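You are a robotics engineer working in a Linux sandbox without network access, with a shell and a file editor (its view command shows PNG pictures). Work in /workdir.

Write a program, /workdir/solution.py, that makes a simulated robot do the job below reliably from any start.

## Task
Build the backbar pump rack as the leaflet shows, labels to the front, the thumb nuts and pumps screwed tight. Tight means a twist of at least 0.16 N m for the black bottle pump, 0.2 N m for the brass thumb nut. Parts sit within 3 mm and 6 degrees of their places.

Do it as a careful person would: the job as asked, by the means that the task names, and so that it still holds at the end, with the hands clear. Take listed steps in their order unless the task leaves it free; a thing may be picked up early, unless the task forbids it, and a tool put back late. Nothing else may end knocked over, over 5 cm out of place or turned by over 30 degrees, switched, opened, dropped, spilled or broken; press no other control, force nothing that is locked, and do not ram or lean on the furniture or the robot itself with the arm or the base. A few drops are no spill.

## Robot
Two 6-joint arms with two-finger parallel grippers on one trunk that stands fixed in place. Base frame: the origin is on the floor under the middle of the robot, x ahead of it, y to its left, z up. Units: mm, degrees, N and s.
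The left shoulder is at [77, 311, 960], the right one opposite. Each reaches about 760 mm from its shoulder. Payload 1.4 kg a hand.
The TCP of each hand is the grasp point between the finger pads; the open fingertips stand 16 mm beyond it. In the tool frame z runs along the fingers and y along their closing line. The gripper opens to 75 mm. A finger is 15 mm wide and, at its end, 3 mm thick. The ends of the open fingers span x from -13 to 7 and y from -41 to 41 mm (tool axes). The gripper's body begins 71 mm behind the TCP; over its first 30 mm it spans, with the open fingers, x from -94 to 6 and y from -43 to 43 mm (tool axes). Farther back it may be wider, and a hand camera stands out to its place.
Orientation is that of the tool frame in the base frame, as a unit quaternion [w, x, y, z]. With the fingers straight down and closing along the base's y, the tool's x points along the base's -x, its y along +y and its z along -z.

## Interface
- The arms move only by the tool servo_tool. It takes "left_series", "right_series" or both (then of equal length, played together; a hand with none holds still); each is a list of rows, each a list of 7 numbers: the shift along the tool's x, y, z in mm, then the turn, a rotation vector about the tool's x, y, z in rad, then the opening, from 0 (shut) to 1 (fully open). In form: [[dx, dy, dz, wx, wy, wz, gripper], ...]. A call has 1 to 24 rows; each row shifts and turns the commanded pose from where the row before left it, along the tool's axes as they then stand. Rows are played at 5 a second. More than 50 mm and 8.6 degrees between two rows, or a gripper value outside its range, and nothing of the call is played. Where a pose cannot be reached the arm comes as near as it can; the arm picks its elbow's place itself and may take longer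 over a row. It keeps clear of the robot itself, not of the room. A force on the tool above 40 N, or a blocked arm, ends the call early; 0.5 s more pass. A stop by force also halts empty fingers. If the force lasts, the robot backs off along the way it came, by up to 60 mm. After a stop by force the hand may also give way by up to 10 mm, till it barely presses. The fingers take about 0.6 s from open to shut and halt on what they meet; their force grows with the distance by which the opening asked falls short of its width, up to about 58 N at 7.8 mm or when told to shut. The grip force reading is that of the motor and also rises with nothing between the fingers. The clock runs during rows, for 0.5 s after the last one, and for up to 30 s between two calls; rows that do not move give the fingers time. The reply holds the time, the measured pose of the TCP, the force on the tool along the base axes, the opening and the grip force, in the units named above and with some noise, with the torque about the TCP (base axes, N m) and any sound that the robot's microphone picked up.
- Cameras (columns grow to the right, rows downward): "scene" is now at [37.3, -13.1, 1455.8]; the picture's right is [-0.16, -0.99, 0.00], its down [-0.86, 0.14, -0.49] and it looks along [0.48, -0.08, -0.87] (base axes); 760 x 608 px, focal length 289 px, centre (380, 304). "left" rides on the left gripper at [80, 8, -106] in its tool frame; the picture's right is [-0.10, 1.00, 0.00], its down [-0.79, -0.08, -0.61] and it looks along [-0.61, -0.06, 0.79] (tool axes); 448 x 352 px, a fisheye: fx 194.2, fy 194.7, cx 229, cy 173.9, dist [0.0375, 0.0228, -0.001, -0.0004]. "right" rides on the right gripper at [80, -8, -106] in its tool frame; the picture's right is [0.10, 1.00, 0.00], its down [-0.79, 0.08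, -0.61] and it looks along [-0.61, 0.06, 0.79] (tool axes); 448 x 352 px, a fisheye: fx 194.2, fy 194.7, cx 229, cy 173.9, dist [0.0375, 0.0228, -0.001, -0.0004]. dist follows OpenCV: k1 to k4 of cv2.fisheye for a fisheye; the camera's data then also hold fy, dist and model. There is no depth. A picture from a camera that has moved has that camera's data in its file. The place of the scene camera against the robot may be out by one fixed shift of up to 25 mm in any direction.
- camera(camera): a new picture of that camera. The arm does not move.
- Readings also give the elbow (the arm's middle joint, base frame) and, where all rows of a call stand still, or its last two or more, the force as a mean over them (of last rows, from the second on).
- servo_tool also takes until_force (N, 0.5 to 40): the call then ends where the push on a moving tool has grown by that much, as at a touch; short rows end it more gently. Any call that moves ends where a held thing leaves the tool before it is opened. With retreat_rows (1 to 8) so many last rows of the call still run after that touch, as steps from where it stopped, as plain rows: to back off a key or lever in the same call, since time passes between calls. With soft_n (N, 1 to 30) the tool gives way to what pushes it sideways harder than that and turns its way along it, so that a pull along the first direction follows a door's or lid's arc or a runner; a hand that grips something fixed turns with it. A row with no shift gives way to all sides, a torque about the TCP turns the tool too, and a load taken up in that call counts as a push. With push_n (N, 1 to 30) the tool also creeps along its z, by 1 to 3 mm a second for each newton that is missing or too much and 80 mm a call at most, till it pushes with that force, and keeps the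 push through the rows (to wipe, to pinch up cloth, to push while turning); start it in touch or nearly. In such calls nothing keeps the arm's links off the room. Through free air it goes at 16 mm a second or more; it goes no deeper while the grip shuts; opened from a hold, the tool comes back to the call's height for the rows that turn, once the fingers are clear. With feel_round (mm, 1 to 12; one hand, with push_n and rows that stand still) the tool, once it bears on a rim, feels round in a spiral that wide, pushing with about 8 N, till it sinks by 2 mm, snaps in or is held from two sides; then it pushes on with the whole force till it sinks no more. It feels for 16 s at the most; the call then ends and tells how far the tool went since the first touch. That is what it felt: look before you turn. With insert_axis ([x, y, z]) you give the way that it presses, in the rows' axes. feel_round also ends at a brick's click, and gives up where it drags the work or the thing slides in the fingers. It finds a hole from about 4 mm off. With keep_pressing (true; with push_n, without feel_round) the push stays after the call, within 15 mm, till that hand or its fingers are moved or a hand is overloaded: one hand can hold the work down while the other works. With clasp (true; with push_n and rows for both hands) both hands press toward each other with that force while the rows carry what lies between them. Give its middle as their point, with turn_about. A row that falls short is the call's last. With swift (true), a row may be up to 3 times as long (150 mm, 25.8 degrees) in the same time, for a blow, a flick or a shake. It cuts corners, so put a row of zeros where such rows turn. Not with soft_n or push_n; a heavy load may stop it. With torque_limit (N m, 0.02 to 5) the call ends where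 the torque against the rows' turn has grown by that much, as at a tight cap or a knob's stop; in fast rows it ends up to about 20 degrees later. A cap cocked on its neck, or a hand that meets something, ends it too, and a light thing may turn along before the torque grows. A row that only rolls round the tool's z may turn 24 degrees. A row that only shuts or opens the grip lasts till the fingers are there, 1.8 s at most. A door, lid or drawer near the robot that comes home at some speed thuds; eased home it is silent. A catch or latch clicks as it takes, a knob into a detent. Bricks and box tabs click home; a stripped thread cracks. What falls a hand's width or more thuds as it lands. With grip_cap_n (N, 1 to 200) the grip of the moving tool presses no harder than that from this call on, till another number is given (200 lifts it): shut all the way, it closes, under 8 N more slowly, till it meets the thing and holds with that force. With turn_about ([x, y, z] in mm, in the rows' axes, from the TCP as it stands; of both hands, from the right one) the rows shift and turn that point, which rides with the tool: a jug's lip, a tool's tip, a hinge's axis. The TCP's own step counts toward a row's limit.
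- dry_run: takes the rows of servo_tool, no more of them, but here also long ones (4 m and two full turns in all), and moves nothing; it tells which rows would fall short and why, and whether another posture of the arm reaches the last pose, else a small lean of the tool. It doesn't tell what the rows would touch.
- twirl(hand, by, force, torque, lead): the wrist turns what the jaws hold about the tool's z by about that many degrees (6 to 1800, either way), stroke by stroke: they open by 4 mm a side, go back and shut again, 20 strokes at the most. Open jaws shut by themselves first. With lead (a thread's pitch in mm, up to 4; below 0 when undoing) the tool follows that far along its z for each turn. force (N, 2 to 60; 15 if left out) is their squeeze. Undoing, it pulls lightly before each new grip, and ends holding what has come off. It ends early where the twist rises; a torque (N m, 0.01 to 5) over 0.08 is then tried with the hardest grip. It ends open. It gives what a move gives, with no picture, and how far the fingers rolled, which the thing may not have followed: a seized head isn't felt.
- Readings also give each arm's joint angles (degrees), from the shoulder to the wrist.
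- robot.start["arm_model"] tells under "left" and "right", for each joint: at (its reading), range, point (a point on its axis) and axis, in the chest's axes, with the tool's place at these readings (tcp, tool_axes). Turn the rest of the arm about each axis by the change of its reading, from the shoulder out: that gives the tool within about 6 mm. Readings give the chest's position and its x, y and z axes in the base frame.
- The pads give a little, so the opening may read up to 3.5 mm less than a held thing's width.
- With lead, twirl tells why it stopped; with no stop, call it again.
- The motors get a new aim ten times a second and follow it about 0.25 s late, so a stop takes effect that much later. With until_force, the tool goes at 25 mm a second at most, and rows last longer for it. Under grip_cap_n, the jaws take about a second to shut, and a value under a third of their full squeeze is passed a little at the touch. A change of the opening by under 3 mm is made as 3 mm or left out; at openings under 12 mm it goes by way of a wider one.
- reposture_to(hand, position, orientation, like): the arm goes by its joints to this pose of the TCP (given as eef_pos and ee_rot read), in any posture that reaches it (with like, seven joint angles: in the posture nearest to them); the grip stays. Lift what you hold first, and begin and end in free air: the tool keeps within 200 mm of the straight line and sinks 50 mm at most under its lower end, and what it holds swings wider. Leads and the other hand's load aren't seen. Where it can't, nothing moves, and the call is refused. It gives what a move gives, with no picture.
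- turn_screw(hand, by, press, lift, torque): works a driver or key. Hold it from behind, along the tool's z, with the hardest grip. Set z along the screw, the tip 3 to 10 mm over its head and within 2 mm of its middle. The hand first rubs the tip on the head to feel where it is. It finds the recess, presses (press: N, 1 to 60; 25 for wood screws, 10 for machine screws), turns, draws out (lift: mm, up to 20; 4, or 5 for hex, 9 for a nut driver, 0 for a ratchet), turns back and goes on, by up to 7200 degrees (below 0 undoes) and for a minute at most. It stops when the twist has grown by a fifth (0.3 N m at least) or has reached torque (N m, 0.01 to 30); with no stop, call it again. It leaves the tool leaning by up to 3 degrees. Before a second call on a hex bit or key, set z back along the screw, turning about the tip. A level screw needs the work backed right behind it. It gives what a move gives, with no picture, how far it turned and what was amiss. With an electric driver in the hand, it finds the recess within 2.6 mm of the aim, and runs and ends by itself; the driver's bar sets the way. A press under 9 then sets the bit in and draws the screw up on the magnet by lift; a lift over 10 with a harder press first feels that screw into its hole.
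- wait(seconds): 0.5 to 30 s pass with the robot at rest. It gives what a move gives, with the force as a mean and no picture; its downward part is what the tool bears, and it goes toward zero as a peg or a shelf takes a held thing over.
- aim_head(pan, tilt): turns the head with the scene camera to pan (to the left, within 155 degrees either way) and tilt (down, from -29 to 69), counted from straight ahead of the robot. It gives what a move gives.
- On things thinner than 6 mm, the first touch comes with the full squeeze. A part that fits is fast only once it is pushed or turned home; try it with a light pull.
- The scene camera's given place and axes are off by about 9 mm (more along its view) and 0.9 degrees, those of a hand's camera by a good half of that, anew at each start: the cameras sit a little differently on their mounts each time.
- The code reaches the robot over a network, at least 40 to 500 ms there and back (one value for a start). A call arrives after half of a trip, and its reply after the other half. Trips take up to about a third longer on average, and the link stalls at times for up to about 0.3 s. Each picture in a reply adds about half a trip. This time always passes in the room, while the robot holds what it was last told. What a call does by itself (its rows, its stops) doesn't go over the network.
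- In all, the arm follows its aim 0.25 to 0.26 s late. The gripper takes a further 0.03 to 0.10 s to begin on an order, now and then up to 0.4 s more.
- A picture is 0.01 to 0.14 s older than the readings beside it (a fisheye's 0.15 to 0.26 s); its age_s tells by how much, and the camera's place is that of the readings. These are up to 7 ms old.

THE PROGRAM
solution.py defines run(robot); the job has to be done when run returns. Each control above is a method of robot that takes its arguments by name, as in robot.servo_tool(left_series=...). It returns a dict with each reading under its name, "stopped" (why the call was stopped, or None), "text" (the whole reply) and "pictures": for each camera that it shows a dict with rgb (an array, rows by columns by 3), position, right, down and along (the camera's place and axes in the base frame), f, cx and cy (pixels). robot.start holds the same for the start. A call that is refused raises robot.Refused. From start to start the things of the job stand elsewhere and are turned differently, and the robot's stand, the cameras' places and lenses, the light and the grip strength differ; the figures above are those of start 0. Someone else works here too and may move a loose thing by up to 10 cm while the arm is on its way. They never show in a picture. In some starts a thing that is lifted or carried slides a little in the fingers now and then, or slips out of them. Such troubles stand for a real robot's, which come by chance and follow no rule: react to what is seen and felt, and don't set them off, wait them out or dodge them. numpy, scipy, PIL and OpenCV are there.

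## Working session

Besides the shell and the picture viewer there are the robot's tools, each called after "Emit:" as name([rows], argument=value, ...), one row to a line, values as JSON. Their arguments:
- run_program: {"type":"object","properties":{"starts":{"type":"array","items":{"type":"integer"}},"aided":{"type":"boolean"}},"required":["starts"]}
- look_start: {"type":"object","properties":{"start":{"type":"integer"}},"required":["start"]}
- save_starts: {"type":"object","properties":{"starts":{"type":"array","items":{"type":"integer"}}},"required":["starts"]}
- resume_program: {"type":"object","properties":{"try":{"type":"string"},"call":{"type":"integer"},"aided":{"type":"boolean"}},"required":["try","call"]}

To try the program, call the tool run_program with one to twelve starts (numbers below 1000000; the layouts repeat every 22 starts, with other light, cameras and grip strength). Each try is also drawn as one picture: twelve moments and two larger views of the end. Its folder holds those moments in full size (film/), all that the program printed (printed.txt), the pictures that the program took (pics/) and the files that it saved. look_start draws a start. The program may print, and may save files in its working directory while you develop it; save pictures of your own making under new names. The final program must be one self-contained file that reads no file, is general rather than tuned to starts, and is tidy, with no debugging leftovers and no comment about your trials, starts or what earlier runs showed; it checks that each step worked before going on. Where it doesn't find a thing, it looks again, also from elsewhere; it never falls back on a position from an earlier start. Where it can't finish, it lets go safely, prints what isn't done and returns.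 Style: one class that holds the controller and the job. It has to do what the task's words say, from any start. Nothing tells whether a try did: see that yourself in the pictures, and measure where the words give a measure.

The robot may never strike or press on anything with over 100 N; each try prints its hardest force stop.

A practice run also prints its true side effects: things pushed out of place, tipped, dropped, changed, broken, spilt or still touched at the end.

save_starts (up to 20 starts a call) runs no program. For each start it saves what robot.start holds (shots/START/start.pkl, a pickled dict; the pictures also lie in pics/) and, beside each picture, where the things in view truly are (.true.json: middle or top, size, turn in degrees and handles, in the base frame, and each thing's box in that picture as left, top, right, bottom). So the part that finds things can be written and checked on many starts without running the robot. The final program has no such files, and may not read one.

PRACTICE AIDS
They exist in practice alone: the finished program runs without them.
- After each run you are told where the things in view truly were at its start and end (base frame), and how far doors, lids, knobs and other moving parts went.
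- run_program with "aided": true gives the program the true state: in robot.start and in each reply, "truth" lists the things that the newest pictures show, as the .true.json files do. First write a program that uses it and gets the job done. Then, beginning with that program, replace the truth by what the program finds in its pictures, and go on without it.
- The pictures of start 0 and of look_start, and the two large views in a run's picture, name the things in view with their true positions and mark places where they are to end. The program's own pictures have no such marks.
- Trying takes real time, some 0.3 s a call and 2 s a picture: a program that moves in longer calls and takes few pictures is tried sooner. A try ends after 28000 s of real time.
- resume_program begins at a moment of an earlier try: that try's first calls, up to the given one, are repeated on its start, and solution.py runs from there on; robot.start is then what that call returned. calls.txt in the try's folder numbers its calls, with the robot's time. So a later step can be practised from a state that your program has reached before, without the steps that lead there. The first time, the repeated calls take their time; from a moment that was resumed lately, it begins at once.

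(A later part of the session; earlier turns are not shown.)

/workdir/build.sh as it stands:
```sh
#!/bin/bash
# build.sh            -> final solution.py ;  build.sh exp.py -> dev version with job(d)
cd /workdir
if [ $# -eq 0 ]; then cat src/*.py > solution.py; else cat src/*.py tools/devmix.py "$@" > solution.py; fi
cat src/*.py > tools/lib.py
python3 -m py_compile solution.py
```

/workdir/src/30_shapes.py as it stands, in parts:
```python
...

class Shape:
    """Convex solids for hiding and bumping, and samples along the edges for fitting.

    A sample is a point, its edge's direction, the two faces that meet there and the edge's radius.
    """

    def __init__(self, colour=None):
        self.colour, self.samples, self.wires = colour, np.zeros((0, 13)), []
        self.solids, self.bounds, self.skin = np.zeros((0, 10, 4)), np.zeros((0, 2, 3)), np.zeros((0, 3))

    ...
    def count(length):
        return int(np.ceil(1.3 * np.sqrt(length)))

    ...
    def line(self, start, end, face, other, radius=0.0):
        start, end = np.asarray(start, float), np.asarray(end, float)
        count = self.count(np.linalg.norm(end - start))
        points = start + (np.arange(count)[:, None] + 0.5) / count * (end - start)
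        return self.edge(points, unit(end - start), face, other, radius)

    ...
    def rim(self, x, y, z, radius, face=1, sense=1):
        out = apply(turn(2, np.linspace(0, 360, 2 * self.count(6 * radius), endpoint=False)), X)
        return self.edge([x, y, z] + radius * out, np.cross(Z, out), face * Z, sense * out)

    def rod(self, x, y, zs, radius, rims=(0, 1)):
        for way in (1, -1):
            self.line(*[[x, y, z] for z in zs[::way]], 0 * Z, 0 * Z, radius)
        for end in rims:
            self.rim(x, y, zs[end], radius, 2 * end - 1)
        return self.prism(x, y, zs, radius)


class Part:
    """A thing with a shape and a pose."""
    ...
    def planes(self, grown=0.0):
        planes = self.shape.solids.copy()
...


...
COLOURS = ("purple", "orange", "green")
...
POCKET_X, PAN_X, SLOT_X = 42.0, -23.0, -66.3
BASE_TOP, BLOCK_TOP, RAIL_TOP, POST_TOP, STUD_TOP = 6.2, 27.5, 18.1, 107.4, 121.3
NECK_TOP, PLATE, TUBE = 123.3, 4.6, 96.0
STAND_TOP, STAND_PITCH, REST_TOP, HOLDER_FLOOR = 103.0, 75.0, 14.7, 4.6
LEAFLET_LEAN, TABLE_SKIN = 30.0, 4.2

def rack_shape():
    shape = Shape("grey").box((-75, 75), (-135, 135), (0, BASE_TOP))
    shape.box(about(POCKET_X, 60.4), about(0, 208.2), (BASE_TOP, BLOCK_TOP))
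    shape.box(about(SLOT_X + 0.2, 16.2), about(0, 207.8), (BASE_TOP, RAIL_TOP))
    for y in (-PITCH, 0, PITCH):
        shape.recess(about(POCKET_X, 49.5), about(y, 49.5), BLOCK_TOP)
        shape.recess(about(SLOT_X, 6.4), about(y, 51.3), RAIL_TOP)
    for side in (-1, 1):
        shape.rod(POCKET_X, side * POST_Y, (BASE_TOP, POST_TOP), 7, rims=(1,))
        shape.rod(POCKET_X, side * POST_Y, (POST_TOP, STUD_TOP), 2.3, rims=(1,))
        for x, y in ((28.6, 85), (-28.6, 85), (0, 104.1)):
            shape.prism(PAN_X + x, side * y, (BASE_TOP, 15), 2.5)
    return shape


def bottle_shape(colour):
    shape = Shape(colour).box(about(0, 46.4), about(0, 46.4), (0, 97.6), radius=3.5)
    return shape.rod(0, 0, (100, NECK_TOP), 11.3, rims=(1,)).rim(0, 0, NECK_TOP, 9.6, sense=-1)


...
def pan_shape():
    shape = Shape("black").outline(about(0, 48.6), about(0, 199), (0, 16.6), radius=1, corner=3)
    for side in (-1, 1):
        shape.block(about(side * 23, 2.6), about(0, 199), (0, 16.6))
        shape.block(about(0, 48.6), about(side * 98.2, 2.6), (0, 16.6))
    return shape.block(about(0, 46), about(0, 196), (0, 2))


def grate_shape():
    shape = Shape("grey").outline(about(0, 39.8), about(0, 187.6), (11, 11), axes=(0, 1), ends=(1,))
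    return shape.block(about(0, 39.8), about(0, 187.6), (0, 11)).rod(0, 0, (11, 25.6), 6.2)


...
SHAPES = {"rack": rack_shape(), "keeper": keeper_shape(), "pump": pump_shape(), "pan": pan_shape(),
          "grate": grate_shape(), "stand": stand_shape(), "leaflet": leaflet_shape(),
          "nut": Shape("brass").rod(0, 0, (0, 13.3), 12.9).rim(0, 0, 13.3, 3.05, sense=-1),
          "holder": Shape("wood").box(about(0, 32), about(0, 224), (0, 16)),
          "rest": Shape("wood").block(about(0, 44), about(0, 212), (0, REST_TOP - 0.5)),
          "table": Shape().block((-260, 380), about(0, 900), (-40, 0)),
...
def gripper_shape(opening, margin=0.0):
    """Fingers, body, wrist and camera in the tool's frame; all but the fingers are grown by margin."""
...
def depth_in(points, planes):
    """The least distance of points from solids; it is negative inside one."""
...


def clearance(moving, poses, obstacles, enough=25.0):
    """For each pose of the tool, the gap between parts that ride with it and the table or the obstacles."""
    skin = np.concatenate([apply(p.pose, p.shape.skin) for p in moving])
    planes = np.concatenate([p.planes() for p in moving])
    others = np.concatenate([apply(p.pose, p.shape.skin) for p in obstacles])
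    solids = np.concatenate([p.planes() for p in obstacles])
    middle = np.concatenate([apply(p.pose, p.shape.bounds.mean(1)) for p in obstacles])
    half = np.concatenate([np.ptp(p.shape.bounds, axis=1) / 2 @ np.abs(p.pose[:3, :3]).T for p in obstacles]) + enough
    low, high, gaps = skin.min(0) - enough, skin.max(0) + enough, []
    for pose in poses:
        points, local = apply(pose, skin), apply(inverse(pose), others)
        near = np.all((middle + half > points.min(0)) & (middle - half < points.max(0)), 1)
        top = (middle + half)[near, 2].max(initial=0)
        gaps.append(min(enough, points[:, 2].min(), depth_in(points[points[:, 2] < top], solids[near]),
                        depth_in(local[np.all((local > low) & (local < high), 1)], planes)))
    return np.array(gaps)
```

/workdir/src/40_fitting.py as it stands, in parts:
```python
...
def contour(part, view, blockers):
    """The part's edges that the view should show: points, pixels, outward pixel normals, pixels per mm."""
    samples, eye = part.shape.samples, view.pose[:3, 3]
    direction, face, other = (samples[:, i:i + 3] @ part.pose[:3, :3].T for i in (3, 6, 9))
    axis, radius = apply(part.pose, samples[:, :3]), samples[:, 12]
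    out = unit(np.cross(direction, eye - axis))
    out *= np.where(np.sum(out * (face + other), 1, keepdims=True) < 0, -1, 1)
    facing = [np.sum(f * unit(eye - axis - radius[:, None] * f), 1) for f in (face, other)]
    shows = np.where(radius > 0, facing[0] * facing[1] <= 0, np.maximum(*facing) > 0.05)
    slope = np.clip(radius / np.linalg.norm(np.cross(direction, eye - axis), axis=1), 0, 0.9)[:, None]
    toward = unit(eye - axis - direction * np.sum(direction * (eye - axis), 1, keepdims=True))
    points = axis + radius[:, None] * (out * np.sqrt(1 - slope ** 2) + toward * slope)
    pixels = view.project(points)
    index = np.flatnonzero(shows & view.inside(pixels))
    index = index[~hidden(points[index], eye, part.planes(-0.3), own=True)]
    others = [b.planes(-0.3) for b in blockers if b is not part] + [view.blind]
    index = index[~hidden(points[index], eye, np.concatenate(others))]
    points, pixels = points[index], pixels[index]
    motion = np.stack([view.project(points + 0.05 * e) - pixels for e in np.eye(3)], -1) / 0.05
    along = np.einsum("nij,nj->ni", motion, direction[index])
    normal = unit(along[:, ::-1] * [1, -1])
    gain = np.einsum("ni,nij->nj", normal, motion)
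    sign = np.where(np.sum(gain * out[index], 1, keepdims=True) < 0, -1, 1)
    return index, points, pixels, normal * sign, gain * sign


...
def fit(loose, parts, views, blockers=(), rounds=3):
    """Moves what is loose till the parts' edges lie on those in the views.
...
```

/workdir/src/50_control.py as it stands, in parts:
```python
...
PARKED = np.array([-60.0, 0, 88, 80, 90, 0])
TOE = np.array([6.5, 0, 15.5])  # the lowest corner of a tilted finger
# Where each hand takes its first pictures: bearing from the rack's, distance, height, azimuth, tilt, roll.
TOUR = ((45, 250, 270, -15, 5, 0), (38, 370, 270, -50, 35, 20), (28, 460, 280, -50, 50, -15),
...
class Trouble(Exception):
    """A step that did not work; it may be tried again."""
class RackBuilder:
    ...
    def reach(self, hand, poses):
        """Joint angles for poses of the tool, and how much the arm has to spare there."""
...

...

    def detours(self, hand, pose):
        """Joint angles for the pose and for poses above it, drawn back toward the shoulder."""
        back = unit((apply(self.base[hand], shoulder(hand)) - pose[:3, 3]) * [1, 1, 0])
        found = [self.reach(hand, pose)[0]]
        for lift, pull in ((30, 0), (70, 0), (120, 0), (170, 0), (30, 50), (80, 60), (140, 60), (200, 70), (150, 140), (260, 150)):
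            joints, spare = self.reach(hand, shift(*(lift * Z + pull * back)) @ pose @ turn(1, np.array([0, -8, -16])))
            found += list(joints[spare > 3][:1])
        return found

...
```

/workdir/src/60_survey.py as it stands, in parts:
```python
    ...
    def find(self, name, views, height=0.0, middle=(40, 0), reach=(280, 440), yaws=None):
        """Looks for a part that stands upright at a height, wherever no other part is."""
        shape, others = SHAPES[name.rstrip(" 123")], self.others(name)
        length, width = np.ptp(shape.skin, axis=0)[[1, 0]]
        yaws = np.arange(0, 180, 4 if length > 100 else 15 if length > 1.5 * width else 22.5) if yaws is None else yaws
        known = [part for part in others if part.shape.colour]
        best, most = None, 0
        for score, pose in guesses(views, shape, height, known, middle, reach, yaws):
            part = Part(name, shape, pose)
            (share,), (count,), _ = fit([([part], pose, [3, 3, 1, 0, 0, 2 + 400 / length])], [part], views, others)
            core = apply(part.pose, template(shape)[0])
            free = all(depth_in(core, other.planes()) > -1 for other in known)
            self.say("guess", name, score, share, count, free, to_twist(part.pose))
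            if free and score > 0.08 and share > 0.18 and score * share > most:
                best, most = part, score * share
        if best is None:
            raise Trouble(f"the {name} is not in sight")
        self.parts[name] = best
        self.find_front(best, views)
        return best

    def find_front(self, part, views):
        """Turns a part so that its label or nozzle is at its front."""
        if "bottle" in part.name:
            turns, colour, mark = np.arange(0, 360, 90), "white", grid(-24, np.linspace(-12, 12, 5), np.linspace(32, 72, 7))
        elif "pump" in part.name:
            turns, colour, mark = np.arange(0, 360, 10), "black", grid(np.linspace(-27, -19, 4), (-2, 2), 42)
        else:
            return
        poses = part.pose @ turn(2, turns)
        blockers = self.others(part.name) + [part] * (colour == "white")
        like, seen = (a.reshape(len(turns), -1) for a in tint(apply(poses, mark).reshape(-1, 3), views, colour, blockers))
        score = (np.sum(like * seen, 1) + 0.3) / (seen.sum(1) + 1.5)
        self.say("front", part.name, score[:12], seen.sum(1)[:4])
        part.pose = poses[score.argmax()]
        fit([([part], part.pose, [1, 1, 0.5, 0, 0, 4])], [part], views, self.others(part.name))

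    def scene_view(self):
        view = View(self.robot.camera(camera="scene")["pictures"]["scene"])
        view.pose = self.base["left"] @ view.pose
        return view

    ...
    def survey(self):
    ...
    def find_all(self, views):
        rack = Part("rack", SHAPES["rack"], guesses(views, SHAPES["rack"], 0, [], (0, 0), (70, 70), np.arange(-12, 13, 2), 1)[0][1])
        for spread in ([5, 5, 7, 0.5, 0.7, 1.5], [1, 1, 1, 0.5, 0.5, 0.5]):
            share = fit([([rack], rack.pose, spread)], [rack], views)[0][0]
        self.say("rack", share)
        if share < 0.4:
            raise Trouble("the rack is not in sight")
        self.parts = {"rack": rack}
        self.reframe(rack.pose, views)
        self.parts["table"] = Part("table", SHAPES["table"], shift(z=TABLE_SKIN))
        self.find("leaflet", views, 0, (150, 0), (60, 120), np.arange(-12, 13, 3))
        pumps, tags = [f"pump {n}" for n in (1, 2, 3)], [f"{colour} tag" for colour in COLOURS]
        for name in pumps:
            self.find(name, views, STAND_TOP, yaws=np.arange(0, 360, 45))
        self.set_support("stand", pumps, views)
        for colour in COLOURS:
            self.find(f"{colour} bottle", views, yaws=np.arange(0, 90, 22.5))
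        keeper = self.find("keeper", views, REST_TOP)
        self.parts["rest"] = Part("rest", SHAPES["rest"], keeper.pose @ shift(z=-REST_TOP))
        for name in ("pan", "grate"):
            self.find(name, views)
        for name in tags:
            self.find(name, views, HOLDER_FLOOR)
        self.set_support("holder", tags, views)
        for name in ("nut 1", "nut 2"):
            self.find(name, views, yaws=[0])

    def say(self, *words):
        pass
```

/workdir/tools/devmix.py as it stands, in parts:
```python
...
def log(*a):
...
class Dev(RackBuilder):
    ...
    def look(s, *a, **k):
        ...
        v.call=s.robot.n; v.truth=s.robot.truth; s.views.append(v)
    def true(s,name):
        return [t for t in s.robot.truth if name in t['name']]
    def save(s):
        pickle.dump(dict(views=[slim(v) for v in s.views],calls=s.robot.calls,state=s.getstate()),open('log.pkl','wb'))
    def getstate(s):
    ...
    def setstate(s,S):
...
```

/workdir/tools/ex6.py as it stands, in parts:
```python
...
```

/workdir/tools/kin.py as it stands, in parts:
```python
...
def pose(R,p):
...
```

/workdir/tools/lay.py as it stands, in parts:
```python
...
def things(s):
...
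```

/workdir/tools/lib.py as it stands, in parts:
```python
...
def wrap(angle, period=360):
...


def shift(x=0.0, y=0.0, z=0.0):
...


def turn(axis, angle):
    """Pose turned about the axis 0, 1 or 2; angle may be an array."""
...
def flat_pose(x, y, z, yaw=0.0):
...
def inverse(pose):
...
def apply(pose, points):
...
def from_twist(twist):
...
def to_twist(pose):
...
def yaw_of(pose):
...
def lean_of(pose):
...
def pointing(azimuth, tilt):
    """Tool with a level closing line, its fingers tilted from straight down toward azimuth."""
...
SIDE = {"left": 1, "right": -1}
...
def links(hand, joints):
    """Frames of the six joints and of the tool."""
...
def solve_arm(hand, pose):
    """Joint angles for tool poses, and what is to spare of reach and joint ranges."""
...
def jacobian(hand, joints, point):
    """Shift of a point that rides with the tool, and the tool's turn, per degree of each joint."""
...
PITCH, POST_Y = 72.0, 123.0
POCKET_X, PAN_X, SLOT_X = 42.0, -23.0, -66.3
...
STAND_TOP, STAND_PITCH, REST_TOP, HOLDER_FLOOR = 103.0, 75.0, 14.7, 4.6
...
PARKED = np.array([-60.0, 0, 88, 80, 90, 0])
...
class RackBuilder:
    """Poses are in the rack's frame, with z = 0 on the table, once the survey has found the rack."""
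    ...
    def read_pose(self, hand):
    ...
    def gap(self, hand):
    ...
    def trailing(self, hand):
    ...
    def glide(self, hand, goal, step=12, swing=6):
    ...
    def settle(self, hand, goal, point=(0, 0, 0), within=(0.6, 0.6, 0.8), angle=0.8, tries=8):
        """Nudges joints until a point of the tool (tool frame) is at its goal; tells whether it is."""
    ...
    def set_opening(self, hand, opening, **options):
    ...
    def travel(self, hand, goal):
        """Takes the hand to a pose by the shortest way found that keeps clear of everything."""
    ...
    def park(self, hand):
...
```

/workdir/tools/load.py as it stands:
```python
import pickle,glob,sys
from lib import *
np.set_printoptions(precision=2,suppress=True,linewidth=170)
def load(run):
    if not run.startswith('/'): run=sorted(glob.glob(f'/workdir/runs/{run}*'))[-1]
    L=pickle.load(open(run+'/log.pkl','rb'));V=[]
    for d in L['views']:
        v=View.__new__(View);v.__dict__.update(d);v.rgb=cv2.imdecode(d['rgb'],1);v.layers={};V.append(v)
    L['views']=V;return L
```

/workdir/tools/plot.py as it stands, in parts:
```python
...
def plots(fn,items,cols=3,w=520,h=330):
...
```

```bash
cd /workdir; python3 - <<'E'
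p='src/30_shapes.py';s=open(p).read()
s=s.replace("= 6.2, 27.5, 18.1, 107.4, 121.3","= 6.9, 28.2, 18.8, 108.1, 122.0").replace("= 123.3, 4.6, 96.0","= 122.6, 4.6, 96.0").replace("103.0, 75.0, 14.7, 4.6","103.0, 75.0, 14.0, 5.0")
s=s.replace('''(0, 97.6), radius=3.5)
    return shape.rod(0, 0, (100, NECK_TOP)''','''(0, 96.9), radius=3.5)
    for side in (-1, 1):
        corners = [(side * 23.4, y, z) for y, z in ((-18, 33.5), (18, 33.5), (18, 83.8), (-18, 83.8))]
        for start, end, inward in zip(corners, corners[1:] + corners[:1], (Z, -Y, -Z, Y)):
            shape.line(start, end, side * X, inward, PRINTED)
    return shape.rod(0, 0, (99.3, NECK_TOP)''')
s=s.replace("(0, 16.6)","(0, 15.6)").replace("(11, 11), axes","(10.1, 10.1), axes").replace("(0, 11)).rod(0, 0, (11, 25.6), 6.2)","(0, 10.1)).rod(0, 0, (10.1, 24.7), 6.2)").replace("(0, 13.3), 12.9).rim(0, 0, 13.3,","(0, 13), 12.9).rim(0, 0, 13,")
s=s.replace("(BASE_TOP, 15), 2.5)","(BASE_TOP, 15.7), 2.5)").replace("30.0, 4.2","30.0, 4.2")
s=s.replace("class Shape:\n","PRINTED = -1e-6  # in place of a radius: the edge of something printed on its first face\n\n\nclass Shape:\n")
open(p,'w').write(s)
p='src/40_fitting.py';s=open(p).read()
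s=s.replace("np.sum(out * (face + other), 1, keepdims=True)","np.sum(out * (face * (radius[:, None] >= 0) + other), 1, keepdims=True)")
s=s.replace("shows = np.where(radius > 0, facing[0] * facing[1] <= 0, np.maximum(*facing) > 0.05)","shows = np.select([radius > 0, radius < 0], [facing[0] * facing[1] <= 0, facing[0] > 0.25], np.maximum(*facing) > 0.05)")
open(p,'w').write(s)
p='src/60_survey.py';s=open(p).read()
a=s.index('    def find_front');b=s.index('    def scene_view')
s=s[:a]+'''    def find_turn(self, part, views, turns):
        """Tries turns of a part about its axis, for its label or its nozzle, and keeps the best."""
        trials = [Part(part.name, part.shape, pose) for pose in part.pose @ turn(2, turns)]
        spread, others = [1, 1, 0.5, 0, 0, turns[1] / 3], self.others(part.name)
        fits = [fit([([trial], trial.pose, spread)], [trial], views, others, 2) for trial in trials]
        score = [count[0] * share[0] for share, count, _ in fits]
        self.say("turn", part.name, np.round(score))
        part.pose = trials[np.argmax(score)].pose

'''+s[b:]
s=s.replace("        self.find_front(best, views)\n","""        best.pose = flat_pose(*best.pose[:3, 3], wrap(yaw_of(best.pose), 180))
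        if "bottle" in name or "pump" in name:
            self.find_turn(best, views, np.arange(0, 180 if "bottle" in name else 360, 22.5))
""")
s=s.replace('''        for name in ("nut 1", "nut 2"):
            self.find(name, views, yaws=[0])
''','''        for name in ("nut 1", "nut 2"):
            self.find(name, views, yaws=[0])
        for name, part in self.parts.items():
            if name not in ("table", "rest"):
                share = fit([([part], part.pose, [1.5, 1.5, 1, 0, 0, 2])], [part], views, self.others(name))[0]
                self.say("last", name, share)
''')
open(p,'w').write(s)
E
./build.sh tools/ex6.py; cd tools; python3 s5.py v 011_start0 011_start5 | grep -v guess
```

```text
rack 0.78
turn pump 1 [474. 588. 512. 479. 461. 446. 445. 454. 479. 488. 474. 473. 484. 466. 464. 467.]
turn pump 2 [679. 592. 552. 491. 485. 481. 495. 499. 514. 523. 512. 503. 499. 499. 500. 533.]
turn pump 3 [387. 410. 368. 358. 358. 331. 335. 342. 350. 348. 361. 360. 360. 352. 349. 352.]
turn purple bottle [888. 895. 339. 506. 542. 528. 345. 888.]
turn orange bottle [156. 152. 123. 223. 256. 265. 137. 122.]
turn green bottle [464. 508. 431. 580. 757. 764. 539. 463.]
last rack [0.81]
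last leaflet [0.82]
last pump 1 [0.56]
last pump 2 [0.6]
last pump 3 [0.5]
last stand [0.49]
last purple bottle [0.72]
last orange bottle [0.49]
last green bottle [0.67]
last keeper [0.88]
last pan [0.9]
last grate [0.77]
last purple tag [0.59]
last orange tag [0.38]
last green tag [0.52]
last holder [0.6]
last nut 1 [0.71]
last nut 2 [0.55]
22.55692481994629
rack [-0.02 -0.01  0.02 -0.    0.    0.02]
table [0.  0.  4.2 0.  0.  0. ]
leaflet [155.81 -14.01  -0.22   0.     0.    -0.17]
        pump 1 [  0.22   0.49 102.92] 0.4
        pump 2 [  0.22   0.4  103.01] 0.4
        pump 3 [ -0.13   0.08 103.19] -0.3
stand [-12.46 283.41   0.27  -0.     0.    -0.27]
 purple bottle [-0.15  0.24  0.09] -179.7
 orange bottle [-0.08  0.6  -0.17] -178.7
  green bottle [1.17 0.27 0.03] -0.5
        keeper [ 0.34 -0.72 13.73] -0.0
rest [ -25.77 -203.22   -0.26    0.      0.     88.97]
           pan [ 0.57 -0.65 -0.43] -0.6
         grate [-0.12 -0.47 -0.36] 0.5
    purple tag [-0.54 -0.78  5.2 ] -0.1
    orange tag [-3.95  1.2   3.15] -0.9
     green tag [-0.37 -1.11  5.42] 0.3
        holder [-0.26 -0.99 -0.05] 0.1
         nut 1 [ 0.55 -0.89  0.18] -12.0
         nut 2 [ 0.32 -0.75  0.07] 28.0
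rack 0.73
turn pump 1 [632. 520. 476. 449. 425. 430. 440. 453. 465. 465. 456. 468. 445. 436. 456. 494.]
turn pump 2 [394. 449. 405. 368. 359. 328. 337. 332. 355. 356. 361. 359. 371. 355. 353. 374.]
turn pump 3 [264. 287. 297. 288. 276. 257. 250. 246. 244. 258. 259. 266. 266. 260. 266. 265.]
turn purple bottle [262. 216. 176. 309. 361. 342. 167. 204.]
turn orange bottle [214. 214. 147. 340. 374. 381. 186. 195.]
turn green bottle [689. 698. 269. 418. 425. 409. 277. 683.]
last rack [0.76]
last leaflet [0.86]
last pump 1 [0.55]
last pump 2 [0.49]
last pump 3 [0.43]
last stand [0.49]
last purple bottle [0.56]
last orange bottle [0.47]
last green bottle [0.66]
last keeper [0.85]
last pan [0.84]
last grate [0.76]
last purple tag [0.52]
last orange tag [0.39]
last green tag [0.49]
last holder [0.66]
last nut 1 [0.57]
last nut 2 [0.52]
23.033669471740723
rack [-0.03 -0.    0.01 -0.    0.    0.02]
table [0.  0.  4.2 0.  0.  0. ]
leaflet [135.82  39.72   0.59  -0.     0.     1.25]
        pump 1 [ -0.2   -0.3  102.62] 0.3
        pump 2 [ -0.08  -0.3  102.63] 0.6
        pump 3 [ -0.22  -0.47 102.55] 0.5
stand [-12.57 283.09  -0.3   -0.     0.    -0.08]
 purple bottle [-0.28 -0.26 -0.39] -0.4
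 orange bottle [-1.12  0.16  0.24] -0.3
  green bottle [-0.55 -0.11 -0.29] -0.4
        keeper [ 0.09 -0.01 13.94] 0.2
rest [ -25.01 -186.51   -0.06    0.      0.     87.23]
           pan [ 0.72 -0.66 -0.72] -0.0
         grate [ 0.17  0.03 -0.24] -0.2
    purple tag [-0.14 -0.77  4.8 ] 0.0
    orange tag [-2.33  3.18  1.31] -0.6
     green tag [-0.04 -0.41  4.99] 0.1
        holder [ 0.04 -0.79 -0.41] 0.1
         nut 1 [ 0.71 -0.6  -0.33] -5.0
         nut 2 [ 0.34 -0.65 -0.3 ] 13.0
```

```bash
cd /workdir/tools; cat > s7.py <<'E'
from load import *
from plot import plots
X_=[];Y_=[]
for run in ('011_start0','011_start5','011_start18','010'):
    L=load(run);d=RackBuilder.__new__(RackBuilder)
    import re
    rd=sorted(glob.glob(f'/workdir/runs/{run}*'))[-1];s=int(rd.split('start')[-1])
    d.reply=pickle.load(open(f'/workdir/shots/{s}/start.pkl','rb'));d.aim={h:d.read_pose(h) for h in SIDE}
    for n,name,kw,r in L['calls']:
        if name!='servo_tool': continue
        if r['stopped']: break
        d.reply=r
        for h in SIDE:
            if h+'_series' in kw:
                for row in kw[h+'_series']: d.aim[h]=d.aim[h]@from_twist(np.r_[row[:3],np.degrees(row[3:6])])
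                T=d.read_pose(h);q=solve_arm(h,T)[0];J=jacobian(h,q,T[:3,3])
                tau=np.degrees(J[:3].T@np.array(r[h+'_ft_force']))*1e-3+J[3:].T@np.array(r[h+'_wrist_torque'])
                X_.append(d.trailing(h));Y_.append(tau)
X_=np.array(X_);Y_=np.array(Y_);print(len(X_),r.keys())
for j in range(6):
    c=np.polyfit(X_[:,j],Y_[:,j],1);print(j,c,np.degrees(c[0]),np.std(np.polyval(c,X_[:,j])-Y_[:,j])/abs(c[0]))
plots('../v/a.png',[(str(j),[(X_[:,j],Y_[:,j])]) for j in range(6)])
E
rm -f ../v/a.png; python3 s7.py
```

```text
132 dict_keys(['stopped', 'taken', 'truth'])
0 [-0.69  0.01] -39.277457485965556 0.6509108993970286
1 [0.1  0.15] 5.459886152294312 6.040375200313443
2 [-0.43  0.24] -24.494184478164623 2.725142895441057
3 [0.17 0.28] 9.550261798532624 5.22691673189932
4 [0.02 0.01] 1.1923095762519236 7.757778179679808
5 [-0.16  0.01] -9.077840106247718 0.6961608235009883
```

View /workdir/v/a.png

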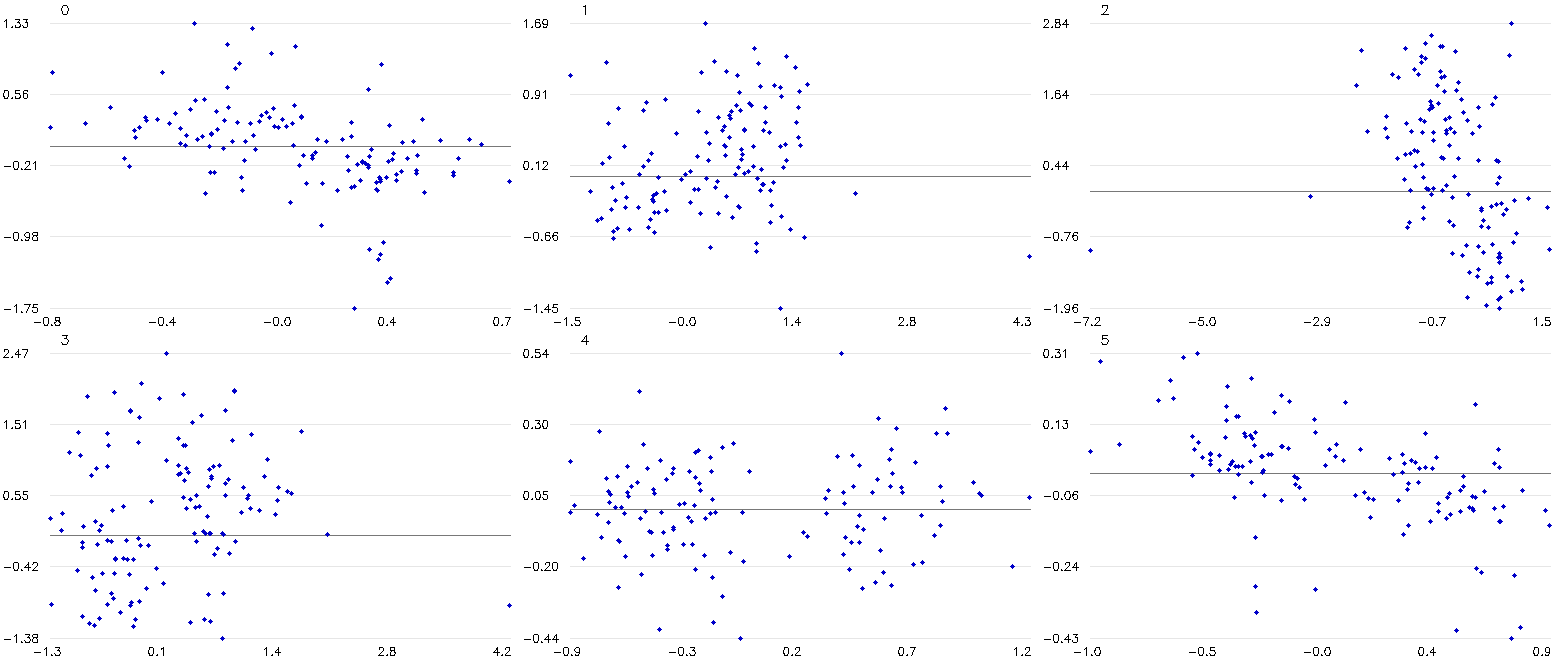

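```bash
cd /workdir
cat > src/45_grips.py <<'E'
# ------------------------------------------------------------------ how parts are handled

TOE = np.array([6.5, 0, 15.5])  # the lowest corner of a tilted finger
TILTS, ROUND = np.arange(15, 86, 5.0), np.arange(-180, 180, 7.5)


class Handling:
    """The grips for a kind of part, and the heights by which it is taken and put.

    A hold is a point of the part (x, y, z) for the fingers' lowest corner, the azimuths of the tool,
    the part's width there and a penalty. lift takes the part clear of where it lies, depth is the
    way from the first touch to its seat, and play is how much wider than the part the fingers open.
    """

    def __init__(self, holds, lift, depth, force, play=16, past=3.0):
        self.lift, self.depth, self.force, self.play = lift, depth, force, play
        rows = np.array([(*point, azimuth, tilt, width, penalty)
                         for point, azimuths, width, penalty in holds for azimuth in azimuths for tilt in TILTS])
        x, y, z, azimuth, tilt, self.widths, penalty = rows.T
        self.grips = flat_pose(x, y, z, azimuth) @ shift(past) @ pointing(0, tilt) @ shift(*-TOE)
        self.penalties = penalty + np.abs(tilt - 45) / 15


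HANDLING = {
    "bottle": Handling([((0, 0, 102.5), ROUND, 23, 0)], 30, BLOCK_TOP - BASE_TOP, 45, play=22, past=6),
    "keeper": Handling([((0, y, -2.5), (-90, 90), 40, abs(y) / 25) for y in np.arange(-120, 121, 12)],
                       25, BASE_TOP + NECK_TOP - POST_TOP, 50),
    "nut": Handling([((0, 0, 2.5), ROUND, 25.5, 0)], 25, STUD_TOP - POST_TOP - PLATE, 20),
    "pump": Handling([((0, 0, 4), ROUND, 32, 0)], TUBE + 12, TUBE + 16, 30, past=4),
    "pan": Handling([((0, side * 98.5, 5), (0, 180), 2.5, 3) for side in (-1, 1)]
                    + [((side * 23.2, y, 5), (-90, 90), 2.5, abs(y) / 40) for side in (-1, 1) for y in (-60, -30, 0, 30, 60)]
                    + [((0, y, 5), (-90, 90), 49, abs(y) / 40 - 2) for y in (-70, -40, 0, 40, 70)], 25, 9, 40, play=12),
    "grate": Handling([((0, 0, 13), ROUND, 12.4, 0)], 25, 14, 40),
    "tag": Handling([((0, 0, 21), (0,), 50, 0), ((0, 0, 21), (-90, 90), 5, 0)], 25, RAIL_TOP - BASE_TOP, 25, play=12),
}


def kind_of(name):
    return next(kind for kind in HANDLING if kind in name)


E
python3 - <<'E'
p='/workdir/src/50_control.py';s=open(p).read()
s=s.replace("TOE = np.array([6.5, 0, 15.5])  # the lowest corner of a tilted finger\n","STANDOFF = 45.0\n")
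s=s.replace('''    def detours(self''','''    def arm_gap(self, hand, joints, obstacles):
        """The gap between the obstacles and the forearm with the link that follows it."""
        elbow, knee, wrist = (apply(self.base[hand], frame[:3, 3]) for frame in links(hand, joints)[2:5])
        points = np.r_[np.linspace(elbow, knee, 6)[2:], np.linspace(knee, wrist, 3)[1:]]
        return depth_in(points, np.concatenate([p.planes() for p in obstacles])) - 42

    def detours(self''')
open(p,'w').write(s)
E
cat > src/70_handling.py <<'E'

    # -------------------------------------------------------------- taking and putting

    def plan(self, name, goals, hands=SIDE, start=None):
        """The best hand, grip and goal by which a part gets from where it is to one of the goals."""
        part, how = self.parts[name], HANDLING[kind_of(name)]
        start = part.pose if start is None else start
        options = []
        for hand, goal in itertools.product(hands, goals):
            take, put = start @ how.grips, goal @ how.grips
            poses = np.stack([take, take @ shift(z=-STANDOFF), shift(z=how.lift) @ take,
                              put, put @ shift(z=-30), shift(z=how.depth + 8) @ put], 1)
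            joints, spare = self.reach(hand, poses)
            ease = np.minimum(spare.min(1), 30) / 4 - how.penalties - np.abs(joints[..., 4] - 90).max(1) ** 3 / 1e5
            options += [(ease[i], hand, goal, i, poses[i], joints[i]) for i in np.flatnonzero(spare.min(1) > 2)]
        best, top = None, -np.inf
        others = self.others(name)
        for ease, hand, goal, i, poses, joints in sorted(options, key=lambda o: -o[0]):
            if ease + 10 <= top:
                break
            opening = round(how.widths[i] + how.play)
            gripper, held = Part("gripper", gripper_shape(opening, 2), np.eye(4)), Part(name, part.shape, inverse(how.grips[i]))
            room = min(10, *clearance([gripper], shift(z=7) @ poses, others), *(self.arm_gap(hand, q, others) for q in joints[[0, 3]]))
            if room < 1 or ease + room <= top:
                continue
            if min(*clearance([gripper], poses[[0, 1, 3, 4]], others), *clearance([gripper], [np.eye(4)], [held], floor=False)) > 0.5:
                best, top = (hand, how.grips[i], how.widths[i], goal), ease + room
                self.report = (round(top, 1), round(room, 1), self.reach(hand, poses)[1].min().round())
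        if best is None:
            raise Trouble(f"no grip takes the {name} to its place")
        return best
E
python3 - <<'E'
p='/workdir/src/30_shapes.py';s=open(p).read()
s=s.replace("def clearance(moving, poses, obstacles, enough=25.0):","def clearance(moving, poses, obstacles, enough=25.0, floor=True):")
s=s.replace('''        top = (middle + half)[near, 2].max(initial=0)
        gaps.append(min(enough, points[:, 2].min(), depth_in''','''        top = (middle + half)[near, 2].max(initial=0)
        gaps.append(min(enough, points[:, 2].min() if floor else enough, depth_in''')
open(p,'w').write(s)
E
./build.sh tools/ex6.py
cat > tools/p1.py <<'E'
from s5 import *
from lay import things
def layout(s):
    T=things(s);P=sorted([t for t in T if 'bottle pump' in t['name']],key=lambda t:t['centre'][0])
    F=flat_pose(*P[1]['centre'][:2],740,P[0]['yaw']+90)@shift(15.5+5.6,-283.5)
    d=RackBuilder.__new__(RackBuilder);d.base={h:inverse(F) for h in SIDE};d.zeros={h:np.zeros(6) for h in SIDE};d.held=dict.fromkeys(SIDE)
    d.parts={'rack':Part('rack',SHAPES['rack'],np.eye(4)),'leaflet':Part('leaflet',SHAPES['leaflet'],shift(135)),'stand':Part('stand',SHAPES['stand'],shift(-12.5,283.5))}
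    cnt={}
    for t in T:
        p=inverse(F)@flat_pose(*t['centre'][:2],740,t['yaw']+90);n=t['name'];w=n.split()
        if 'backbar' in n: k,z=w[0]+' bottle',0
        elif 'name tag' in n: k,z=w[0]+' tag',5
        elif 'keeper' in n: k,z='keeper',14
        elif 'pump' in n and 'bottle' in n: k,z='pump',103;p=p@shift(5.6)
        elif w[-1] in('pan','grate','nut','holder'): k,z=w[-1],0
        else: continue
        name=k
        if k in('pump','nut'): cnt[k]=cnt.get(k,0)+1;name=f'{k} {cnt[k]}'
        d.parts[name]=Part(name,SHAPES[k],p@shift(z=z))
    d.parts['rest']=Part('rest',SHAPES['rest'],d.parts['keeper'].pose@shift(z=-14))
    return d,F
def steps():
    two=lambda *p:[shift(*p),shift(*p)@turn(2,180)]
    ys=(72,0,-72)
    return ([(f'{c} bottle',two(42,y,BASE_TOP)) for c,y in zip(COLOURS,ys)]+[('keeper',two(42,0,POST_TOP))]
      +[(f'nut {k+1}',list(shift(42,y,POST_TOP+PLATE)@turn(2,np.arange(0,360,30)))) for k,y in enumerate((123,-123))]
      +[(f'pump {k+1}',list(shift(42,y,115)@turn(2,np.arange(0,360,30)))) for k,y in enumerate(ys)]
      +[('pan',two(PAN_X,0,BASE_TOP)),('grate',two(PAN_X,0,BASE_TOP+2))]+[(f'{c} tag',[shift(SLOT_X,y,BASE_TOP)]) for c,y in zip(COLOURS,ys)])
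if __name__=='__main__':
  for s in map(int,sys.argv[1:]):
    d,F=layout(s);out=[];t=time.time()
    for name,goals in steps():
        if name not in d.parts: out.append('?');continue
        try:
            h,g,w,goal=d.plan(name,goals);P=goal@g
            out.append('%s%d/%d(%d,%d)'%(h[0],round(np.degrees(np.arctan2(P[1,2],P[0,2]))),round(180-lean_of(P)),d.report[1],d.report[2])+('y%d'%P[1,3] if name in('keeper','pan') else '')+('w%d'%w if name in ('pan','green tag') else ''))
        except Trouble: out.append('--'+name);goal=goals[0]
        d.parts[name].pose=goal
    print(s,int(F[0,3]),' '.join(out),round(time.time()-t),flush=True)
E
cd tools; python3 p1.py 0 1 2 3 5 18
```

```text
0 575 l-45/45(10,31) l-15/55(10,41) l15/85(10,10) --keeper l0/45(8,54) r0/45(8,55) l-30/60(9,52) l-23/60(9,36) l-23/80(9,51) r90/45(1,58)y-3w2 r30/45(9,42) l0/45(10,96) l0/45(10,85) l0/45(10,31)w50 3
1 475 l-68/45(10,93) l-15/45(10,63) l-60/45(10,36) r90/45(6,47)y-3 r22/45(8,31) r-15/45(8,34) l-38/45(9,50) l-30/45(9,46) l-30/55(7,48) r90/45(1,94)y-3w2 r15/45(10,78) l0/45(9,84) l0/45(10,103) l0/45(10,56)w50 4
2 525 l45/65(10,28) l-45/45(10,67) l-8/50(10,38) l-90/55(6,17)y17 l0/45(8,55) r0/45(8,34) l-23/45(9,61) l-30/45(9,34) l-22/55(8,40) r90/45(1,91)y-3w2 r15/45(10,51) l0/45(10,82) r0/45(10,111) l0/45(10,53)w50 3
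3 525 l-52/60(10,34) l-68/45(10,41) l-68/45(9,8) l-90/55(6,17)y17 l0/45(8,58) r-8/45(8,32) l-23/45(9,61) l-30/45(9,34) l-22/55(8,40) r90/45(1,88)y-3w2 r15/45(10,54) r0/45(10,77) r0/45(10,78) r0/45(10,113)w50 4
5 575 l-8/45(10,33) l-15/70(10,34) r15/50(10,34) --keeper r30/50(8,4) r0/45(8,51) l-30/55(8,48) l-23/60(9,36) l-23/80(9,51) r90/45(1,58)y-3w2 r38/45(8,48) l0/45(9,110) l0/45(10,85) l0/45(10,31)w50 4
18 487 r38/70(8,46) r30/45(10,53) r-22/45(10,105) r90/45(6,38)y-3 r15/40(8,33) r-8/40(8,32) r45/50(9,55) r15/65(9,73) r7/65(8,41) r90/45(1,59)y-3w2 r-7/45(10,77) r90/35(10,71) r0/45(10,58) r0/45(10,51)w50 5
```

```bash
cd /workdir/tools; cat > p2.py <<'E'
from p1 import *
d,F=layout(0)
for c,y in zip(COLOURS,(72,0,-72)): d.parts[c+' bottle'].pose=shift(42,y,BASE_TOP)
others=d.others('keeper')
for hand,az in (('left',-90),('right',90)):
  for roll in (0,-8):
    print(hand,roll)
    for y in (-100,-36,0,36,60,100,120):
        row=[]
        for tilt in (45,55,60,65,70,75,80,85):
            g=flat_pose(0,y*SIDE[hand],-2.5,az)@shift(3)@pointing(0,tilt)@shift(*-TOE)
            put=shift(42,0,POST_TOP+1)@turn(1,roll)@g
            sp=d.reach(hand,np.array([put,shift(z=27)@put,put@shift(z=-25)]))[1]
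            gr=Part('g',gripper_shape(56,2),np.eye(4))
            row.append('%4d,%3d/%3d'%(sp[0],sp.min(),clearance([gr],[put],others)[0]))
        print('%4d'%y,' '.join(row))
E
python3 p2.py; for s in $(seq 0 21); do python3 -c "
from p1 import *
d,F=layout($s);print($s,F[:2,3].round(),end='; ')"; done
```

```text
left 0
-100  -96,-101/  0  -70,-74/ -4  -57,-61/-14  -45,-48/-12  -33,-36/-16  -22,-24/-14  -13,-14/-10   -7, -7/-16
 -36  -69,-75/  5  -46,-51/ -8  -35,-40/-11  -23,-27/-10  -12,-15/-10   -1, -3/ -6    8,  7/ -9   15, 15/-15
   0  -57,-63/  4  -36,-42/  4  -26,-31/  4  -15,-20/  3   -4, -8/  0    6,  3/ -4   17, 16/ -9   26, 25/ -9
  36  -47,-53/  5  -29,-34/  6  -20,-25/  6  -10,-15/  7    0, -4/  6   10,  7/  5   22, 20/ -1   23, 18/ -9
  60  -42,-48/  4  -25,-31/  4  -17,-22/  4   -9,-13/  4    0, -3/  4   10,  7/  4   22, 19/  4   18, 14/ -1
 100  -35,-41/  4  -22,-28/ -1  -16,-21/ -4   -9,-14/ -3   -3, -8/  2    4, -2/  4   16,  5/  4   12,  8/ -5
 120  -32,-39/ -8  -21,-27/-10  -16,-22/-12  -11,-16/ -6   -6,-13/ -4    0, -9/ -8    8, -5/ -7    9,  2/ -7
left -8
-100  -69,-75/  0  -46,-51/ -4  -36,-40/-14  -26,-29/-12  -17,-19/-16   -9,-10/-14   -3, -3/-10    0,  0/-17
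 -36  -41,-47/  5  -21,-26/ -8  -12,-16/-12   -3, -7/-10    5,  2/-10   13, 11/ -6   20, 19/ -9   24, 24/-15
   0  -28,-34/  4  -10,-15/  4   -2, -6/  4    6,  2/  3   14, 11/  0   22, 20/ -4   29, 28/ -9   31, 27/ -9
  36  -17,-24/  5   -1, -7/  5    5,  0/  5   12,  8/  4   19, 16/  4   27, 25/  4   31, 27/ -1   24, 20/ -9
  60  -11,-18/  4    2, -3/  4    8,  3/  4   15, 10/  4   21, 17/  4   28, 26/  4   27, 24/  4   20, 15/ -2
 100   -3,-10/  4    6,  0/ -3   11,  6/ -4   15, 11/ -4   20, 16/  2   25, 20/  4   22, 19/  4   13,  9/ -5
 120   -1, -8/ -5    7,  1/-10   11,  5/-12   14,  9/ -8   17, 12/ -5   21, 13/ -8   19, 15/ -7   10,  7/ -7
right 0
-100  -67,-73/  0  -44,-49/ -4  -33,-38/-14  -22,-26/-12  -10,-14/-16    0, -1/-14   10,  9/-10   18, 18/-16
 -36  -47,-54/  5  -29,-34/ -8  -20,-25/-11  -10,-15/-10    0, -4/-10   10,  7/ -6   22, 20/ -9   23, 18/-15
   0  -39,-46/  4  -24,-30/  4  -16,-21/  4   -8,-13/  3    0, -4/  0    9,  5/ -4   21, 17/ -9   17, 12/ -9
  36  -34,-40/  5  -21,-27/  6  -16,-21/  6  -10,-15/  7   -4, -9/  6    3, -4/  5   13,  2/ -1   11,  7/ -9
  60  -31,-38/  4  -21,-27/  4  -17,-22/  4  -13,-18/  4   -8,-16/  4   -4,-14/  4    2,-13/  4    7,-12/  4
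 100  -30,-37/  4  -24,-30/  4  -22,-28/  4  -20,-28/  4  -20,-30/  4  -21,-34/  4  -24,-43/  4  -35,-64/  4
 120  -30,-37/ 14  -26,-32/ 15  -25,-33/ 16  -26,-34/ 16  -27,-37/ 17  -31,-44/ 18  -39,-56/ 12  -59,-78/  4
right -8
-100  -38,-45/  0  -19,-24/ -4  -10,-14/-14   -1, -5/-12    7,  4/-16   15, 13/-14   22, 21/-10   26, 26/-17
 -36  -17,-24/  5   -2, -7/ -8    5,  0/-12   12,  8/-10   19, 16/-10   27, 24/ -6   32, 28/ -9   25, 20/-15
   0   -9,-15/  4    3, -1/  4    9,  4/  4   15, 11/  3   21, 18/  0   28, 25/ -4   26, 22/ -9   18, 14/ -9
  36   -2, -9/  5    7,  1/  5   11,  6/  5   15, 10/  4   19, 15/  4   24, 18/  4   21, 18/ -1   12,  8/ -9
  60    0, -6/  4    7,  1/  4   10,  5/  4   13,  8/  4   15,  9/  4   18,  9/  4   18,  8/  4    8,  6/  2
 100    2, -4/  4    5,  0/  4    6,  0/  4    6,  0/  4    4, -3/  4    1,-10/  4   -3,-22/  4  -16,-50/  4
 120    1, -5/ 14    3, -2/ 15    2, -2/ 16    0, -6/ 16   -2,-12/ 17   -8,-21/ 18  -19,-37/ 10  -44,-67/  4
0 [575. -36.]; 1 [475. -36.]; 2 [525.  14.]; 3 [525.  14.]; 4 [525.  64.]; 5 [575. -36.]; 6 [525.  64.]; 7 [575.  64.]; 8 [525.  14.]; 9 [525. -86.]; 10 [525. -86.]; 11 [525.  14.]; 12 [475.  64.]; 13 [525.  14.]; 14 [525.  14.]; 15 [475.  64.]; 16 [475.  64.]; 17 [525. -36.]; 18 [ 487. -396.]; 19 [525. 114.]; 20 [525. 114.]; 21 [525. -86.]; 
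```

```bash
cd /workdir; python3 - <<'E'
p='/workdir/src/70_handling.py';s=open(p).read()
s=s.replace("- how.penalties - np.abs","- how.penalties - lean_of(goal) / 3 - np.abs")
s+='''
    def use(self, hand):
        """Parks the other hand, out of this one's way."""
        for other in SIDE:
            if other != hand and np.abs(self.joints(other) - PARKED).max() > 6:
                self.park(other)

    def refit(self, hand, name, spread=(2, 2, 1, 0, 0, 2)):
        """Looks at a part from where the hand is; tells whether it is still about where it was."""
        part, view = self.parts[name], self.look(hand)
        trial = Part(name, part.shape, part.pose)
        (share,), (count,), doubt = fit([([trial], trial.pose, spread)], [trial], [view], self.others(name))
        self.say("refit", name, share, count, to_twist(inverse(part.pose) @ trial.pose), doubt[:3])
        if share > 0.3 and count > 8:
            part.pose = trial.pose
        return share > 0.3 and count > 8

    def close(self, hand, width, force):
        self.set_opening(hand, 0, grip_cap_n=force)
        self.say("closed", self.gap(hand), self.reply[f"{hand}_finger_force"])
        return width - 4.5 < self.gap(hand) < width + 3

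    def take(self, name, goals):
        """Picks a part up by a grip that suits one of the goals; gives the hand and that goal."""
        part, how = self.parts[name], HANDLING[kind_of(name)]
        hand, grip, width, goal = self.plan(name, goals)
        self.say("plan", name, hand, self.report, yaw_of(part.pose @ grip @ turn(2, 180)), 180 - lean_of(grip))
        self.use(hand)
        self.opening[hand] = width + how.play
        self.travel(hand, part.pose @ grip @ shift(z=-STANDOFF))
        for distance in (14, 0):
            if not self.refit(hand, name):
                raise Trouble(f"the {name} is not where it was")
            self.glide(hand, part.pose @ grip @ shift(z=-distance), 8)
        self.say("before settle", (self.tool(hand) - part.pose @ grip)[:3, 3])
        self.settle(hand, part.pose @ grip, within=(1.5, 1.5, 1.0), angle=1.2, tries=4)
        self.say("after settle", (self.tool(hand) - part.pose @ grip)[:3, 3])
        before = self.tool(hand)
        if not self.close(hand, width, how.force):
            raise Trouble(f"the fingers missed the {name}")
        self.held[hand] = Part(name, part.shape, inverse(before) @ part.pose)
        del self.parts[name]
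        self.glide(hand, shift(z=how.lift) @ self.tool(hand), 8)
        self.say("lifted", (self.tool(hand) - before)[:3, 3], self.trailing(hand))
        self.check_grip(hand, self.look(hand))
        return hand, goal

    def check_grip(self, hand, view, spread=(1.5, 0.8, 1.5, 0.7, 2.5, 1)):
        """Sees how the held part sits in the fingers."""
        held, tool = self.held[hand], view.pose @ inverse(view.mount)
        trial = Part(held.name, held.shape, tool @ held.pose)
        (share,), (count,), doubt = fit([([trial], tool, spread)], [trial], [view], self.others())
        self.say("in hand", held.name, share, count, to_twist(inverse(tool) @ trial.pose @ inverse(held.pose)), doubt, self.gap(hand))
        if share < 0.3:
            raise Trouble(f"the {held.name} is not in the fingers as it was")
        held.pose = inverse(tool) @ trial.pose

    def locate(self, hand, view, site):
        """Corrects where the hand is by the parts at its place of work."""
        held, before = self.held[hand], view.pose
        carried = [Part(held.name, held.shape, self.tool(hand) @ held.pose)] if held else []
        parts = [self.parts[name] for name in site]
        share, count, doubt = fit([([view], shift(*before[:3, 3]), (1.2, 1.2, 1.2, 0.25, 0.25, 0.25))], parts, [view], self.others(*site) + carried)
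        self.say("located", share, count, (view.pose @ inverse(before) @ self.tool(hand) - self.tool(hand))[:3, 3], doubt)
        self.base[hand] = view.pose @ inverse(before) @ self.base[hand]

    def carried(self, hand):
        return self.tool(hand) @ self.held[hand].pose

    def hover(self, hand, goal, site):
        """Brings the held part to a pose just over its place."""
        held = self.held[hand]
        self.travel(hand, shift(z=12) @ goal @ inverse(held.pose))
        view = self.look(hand)
        self.check_grip(hand, view)
        self.locate(hand, view, site)
        self.glide(hand, goal @ inverse(held.pose), 4)
        self.say("glided", to_twist(inverse(goal) @ self.carried(hand)), self.trailing(hand))
        done = self.settle(hand, goal @ inverse(held.pose), held.pose[:3, 3], (0.6, 0.6, 1.2))
        self.say("settled", done, to_twist(inverse(goal) @ self.carried(hand)), self.trailing(hand))
        view = self.look(hand)
        self.check_grip(hand, view)
        self.locate(hand, view, site)
        self.say("seen", to_twist(inverse(goal) @ self.carried(hand)))
'''
open(p,'w').write(s)
p='/workdir/src/60_survey.py';s=open(p).read()
s=s.replace('''        for name in ("nut 1", "nut 2"):
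''','''        holder = self.parts["holder"]
        fit([([holder], holder.pose, [2, 2, 0.5, 0, 0, 1.5])], [holder], views, self.others("holder"))
        for name in tags:
            slot = np.round(apply(inverse(holder.pose), self.parts[name].pose[:3, 3])[1] / PITCH)
            self.parts[name].pose = holder.pose @ shift(0, slot * PITCH, HOLDER_FLOOR)
        for name in ("nut 1", "nut 2"):
''').replace('if name not in ("table", "rest"):','if name not in ("table", "rest", "rack", *tags):').replace('''                share = fit([([part], part.pose, [1.5, 1.5, 1, 0, 0, 2])], [part], views, self.others(name))[0]
                self.say("last", name, share)''','''                fit([([part], part.pose, [1.5, 1.5, 1, 0, 0, 2])], [part], views, self.others(name))''').replace('''            self.say("guess", name, score, share, count, free, to_twist(part.pose))\n''','').replace('''        self.say("turn", part.name, np.round(score))\n''','')
s=s.replace('''        self.parts[name] = best
''','''        self.parts[name] = best
        self.say("found", name, most, to_twist(best.pose))
''')
open(p,'w').write(s)
p='/workdir/src/45_grips.py';s=open(p).read()
s=s.replace("25, 9, 40, play=12)","25, 9, 40, play=9)")
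open(p,'w').write(s)
p='/workdir/tools/devmix.py';s=open(p).read()
s=s.replace("    def true(s,name):","""    def say(s,*w): log('%d %.0f'%(s.robot.n,s.robot.t),*w)
    def mark(s,name,**k):
        s.marks[name]=(s.robot.n,s.getstate(),k);log('MARK',name,'call',s.robot.n)
    def restore(s,run,name):
        L=pickle.load(open(sorted(glob.glob(f'/workdir/runs/{run}*'))[-1]+'/log.pkl','rb'));n,S,k=L['marks'][name];s.setstate(S);s.robot.n=n;return k
    def true(s,name):""").replace("state=s.getstate())","state=s.getstate(),marks=s.marks)")
open(p,'w').write(s)
E
cat > tools/ex7.py <<'E'
def two(*p): return [shift(*p),shift(*p)@turn(2,180)]
def job(d):
    d.survey();d.mark('surveyed')
    hand,goal=d.take('purple bottle',two(POCKET_X,PITCH,BASE_TOP))
    d.mark('taken',hand=hand,goal=goal)
    d.hover(hand,shift(z=BLOCK_TOP-BASE_TOP+3)@goal,['rack'])
    d.mark('hover',hand=hand,goal=goal)
    log(d.true('purple back'))
    r=d.robot.wait(seconds=1);log(r['text'])
    for k in range(6):
        d.glide(hand,shift(z=BLOCK_TOP-BASE_TOP-1-4*k)@goal@inverse(d.held[hand].pose),2)
        log(to_twist(inverse(goal)@d.carried(hand)),d.trailing(hand),d.reply[hand+'_ft_force'])
    d.look(hand);log(d.true('purple back'))
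E
./build.sh tools/ex7.py
```

```text
(no output)
```

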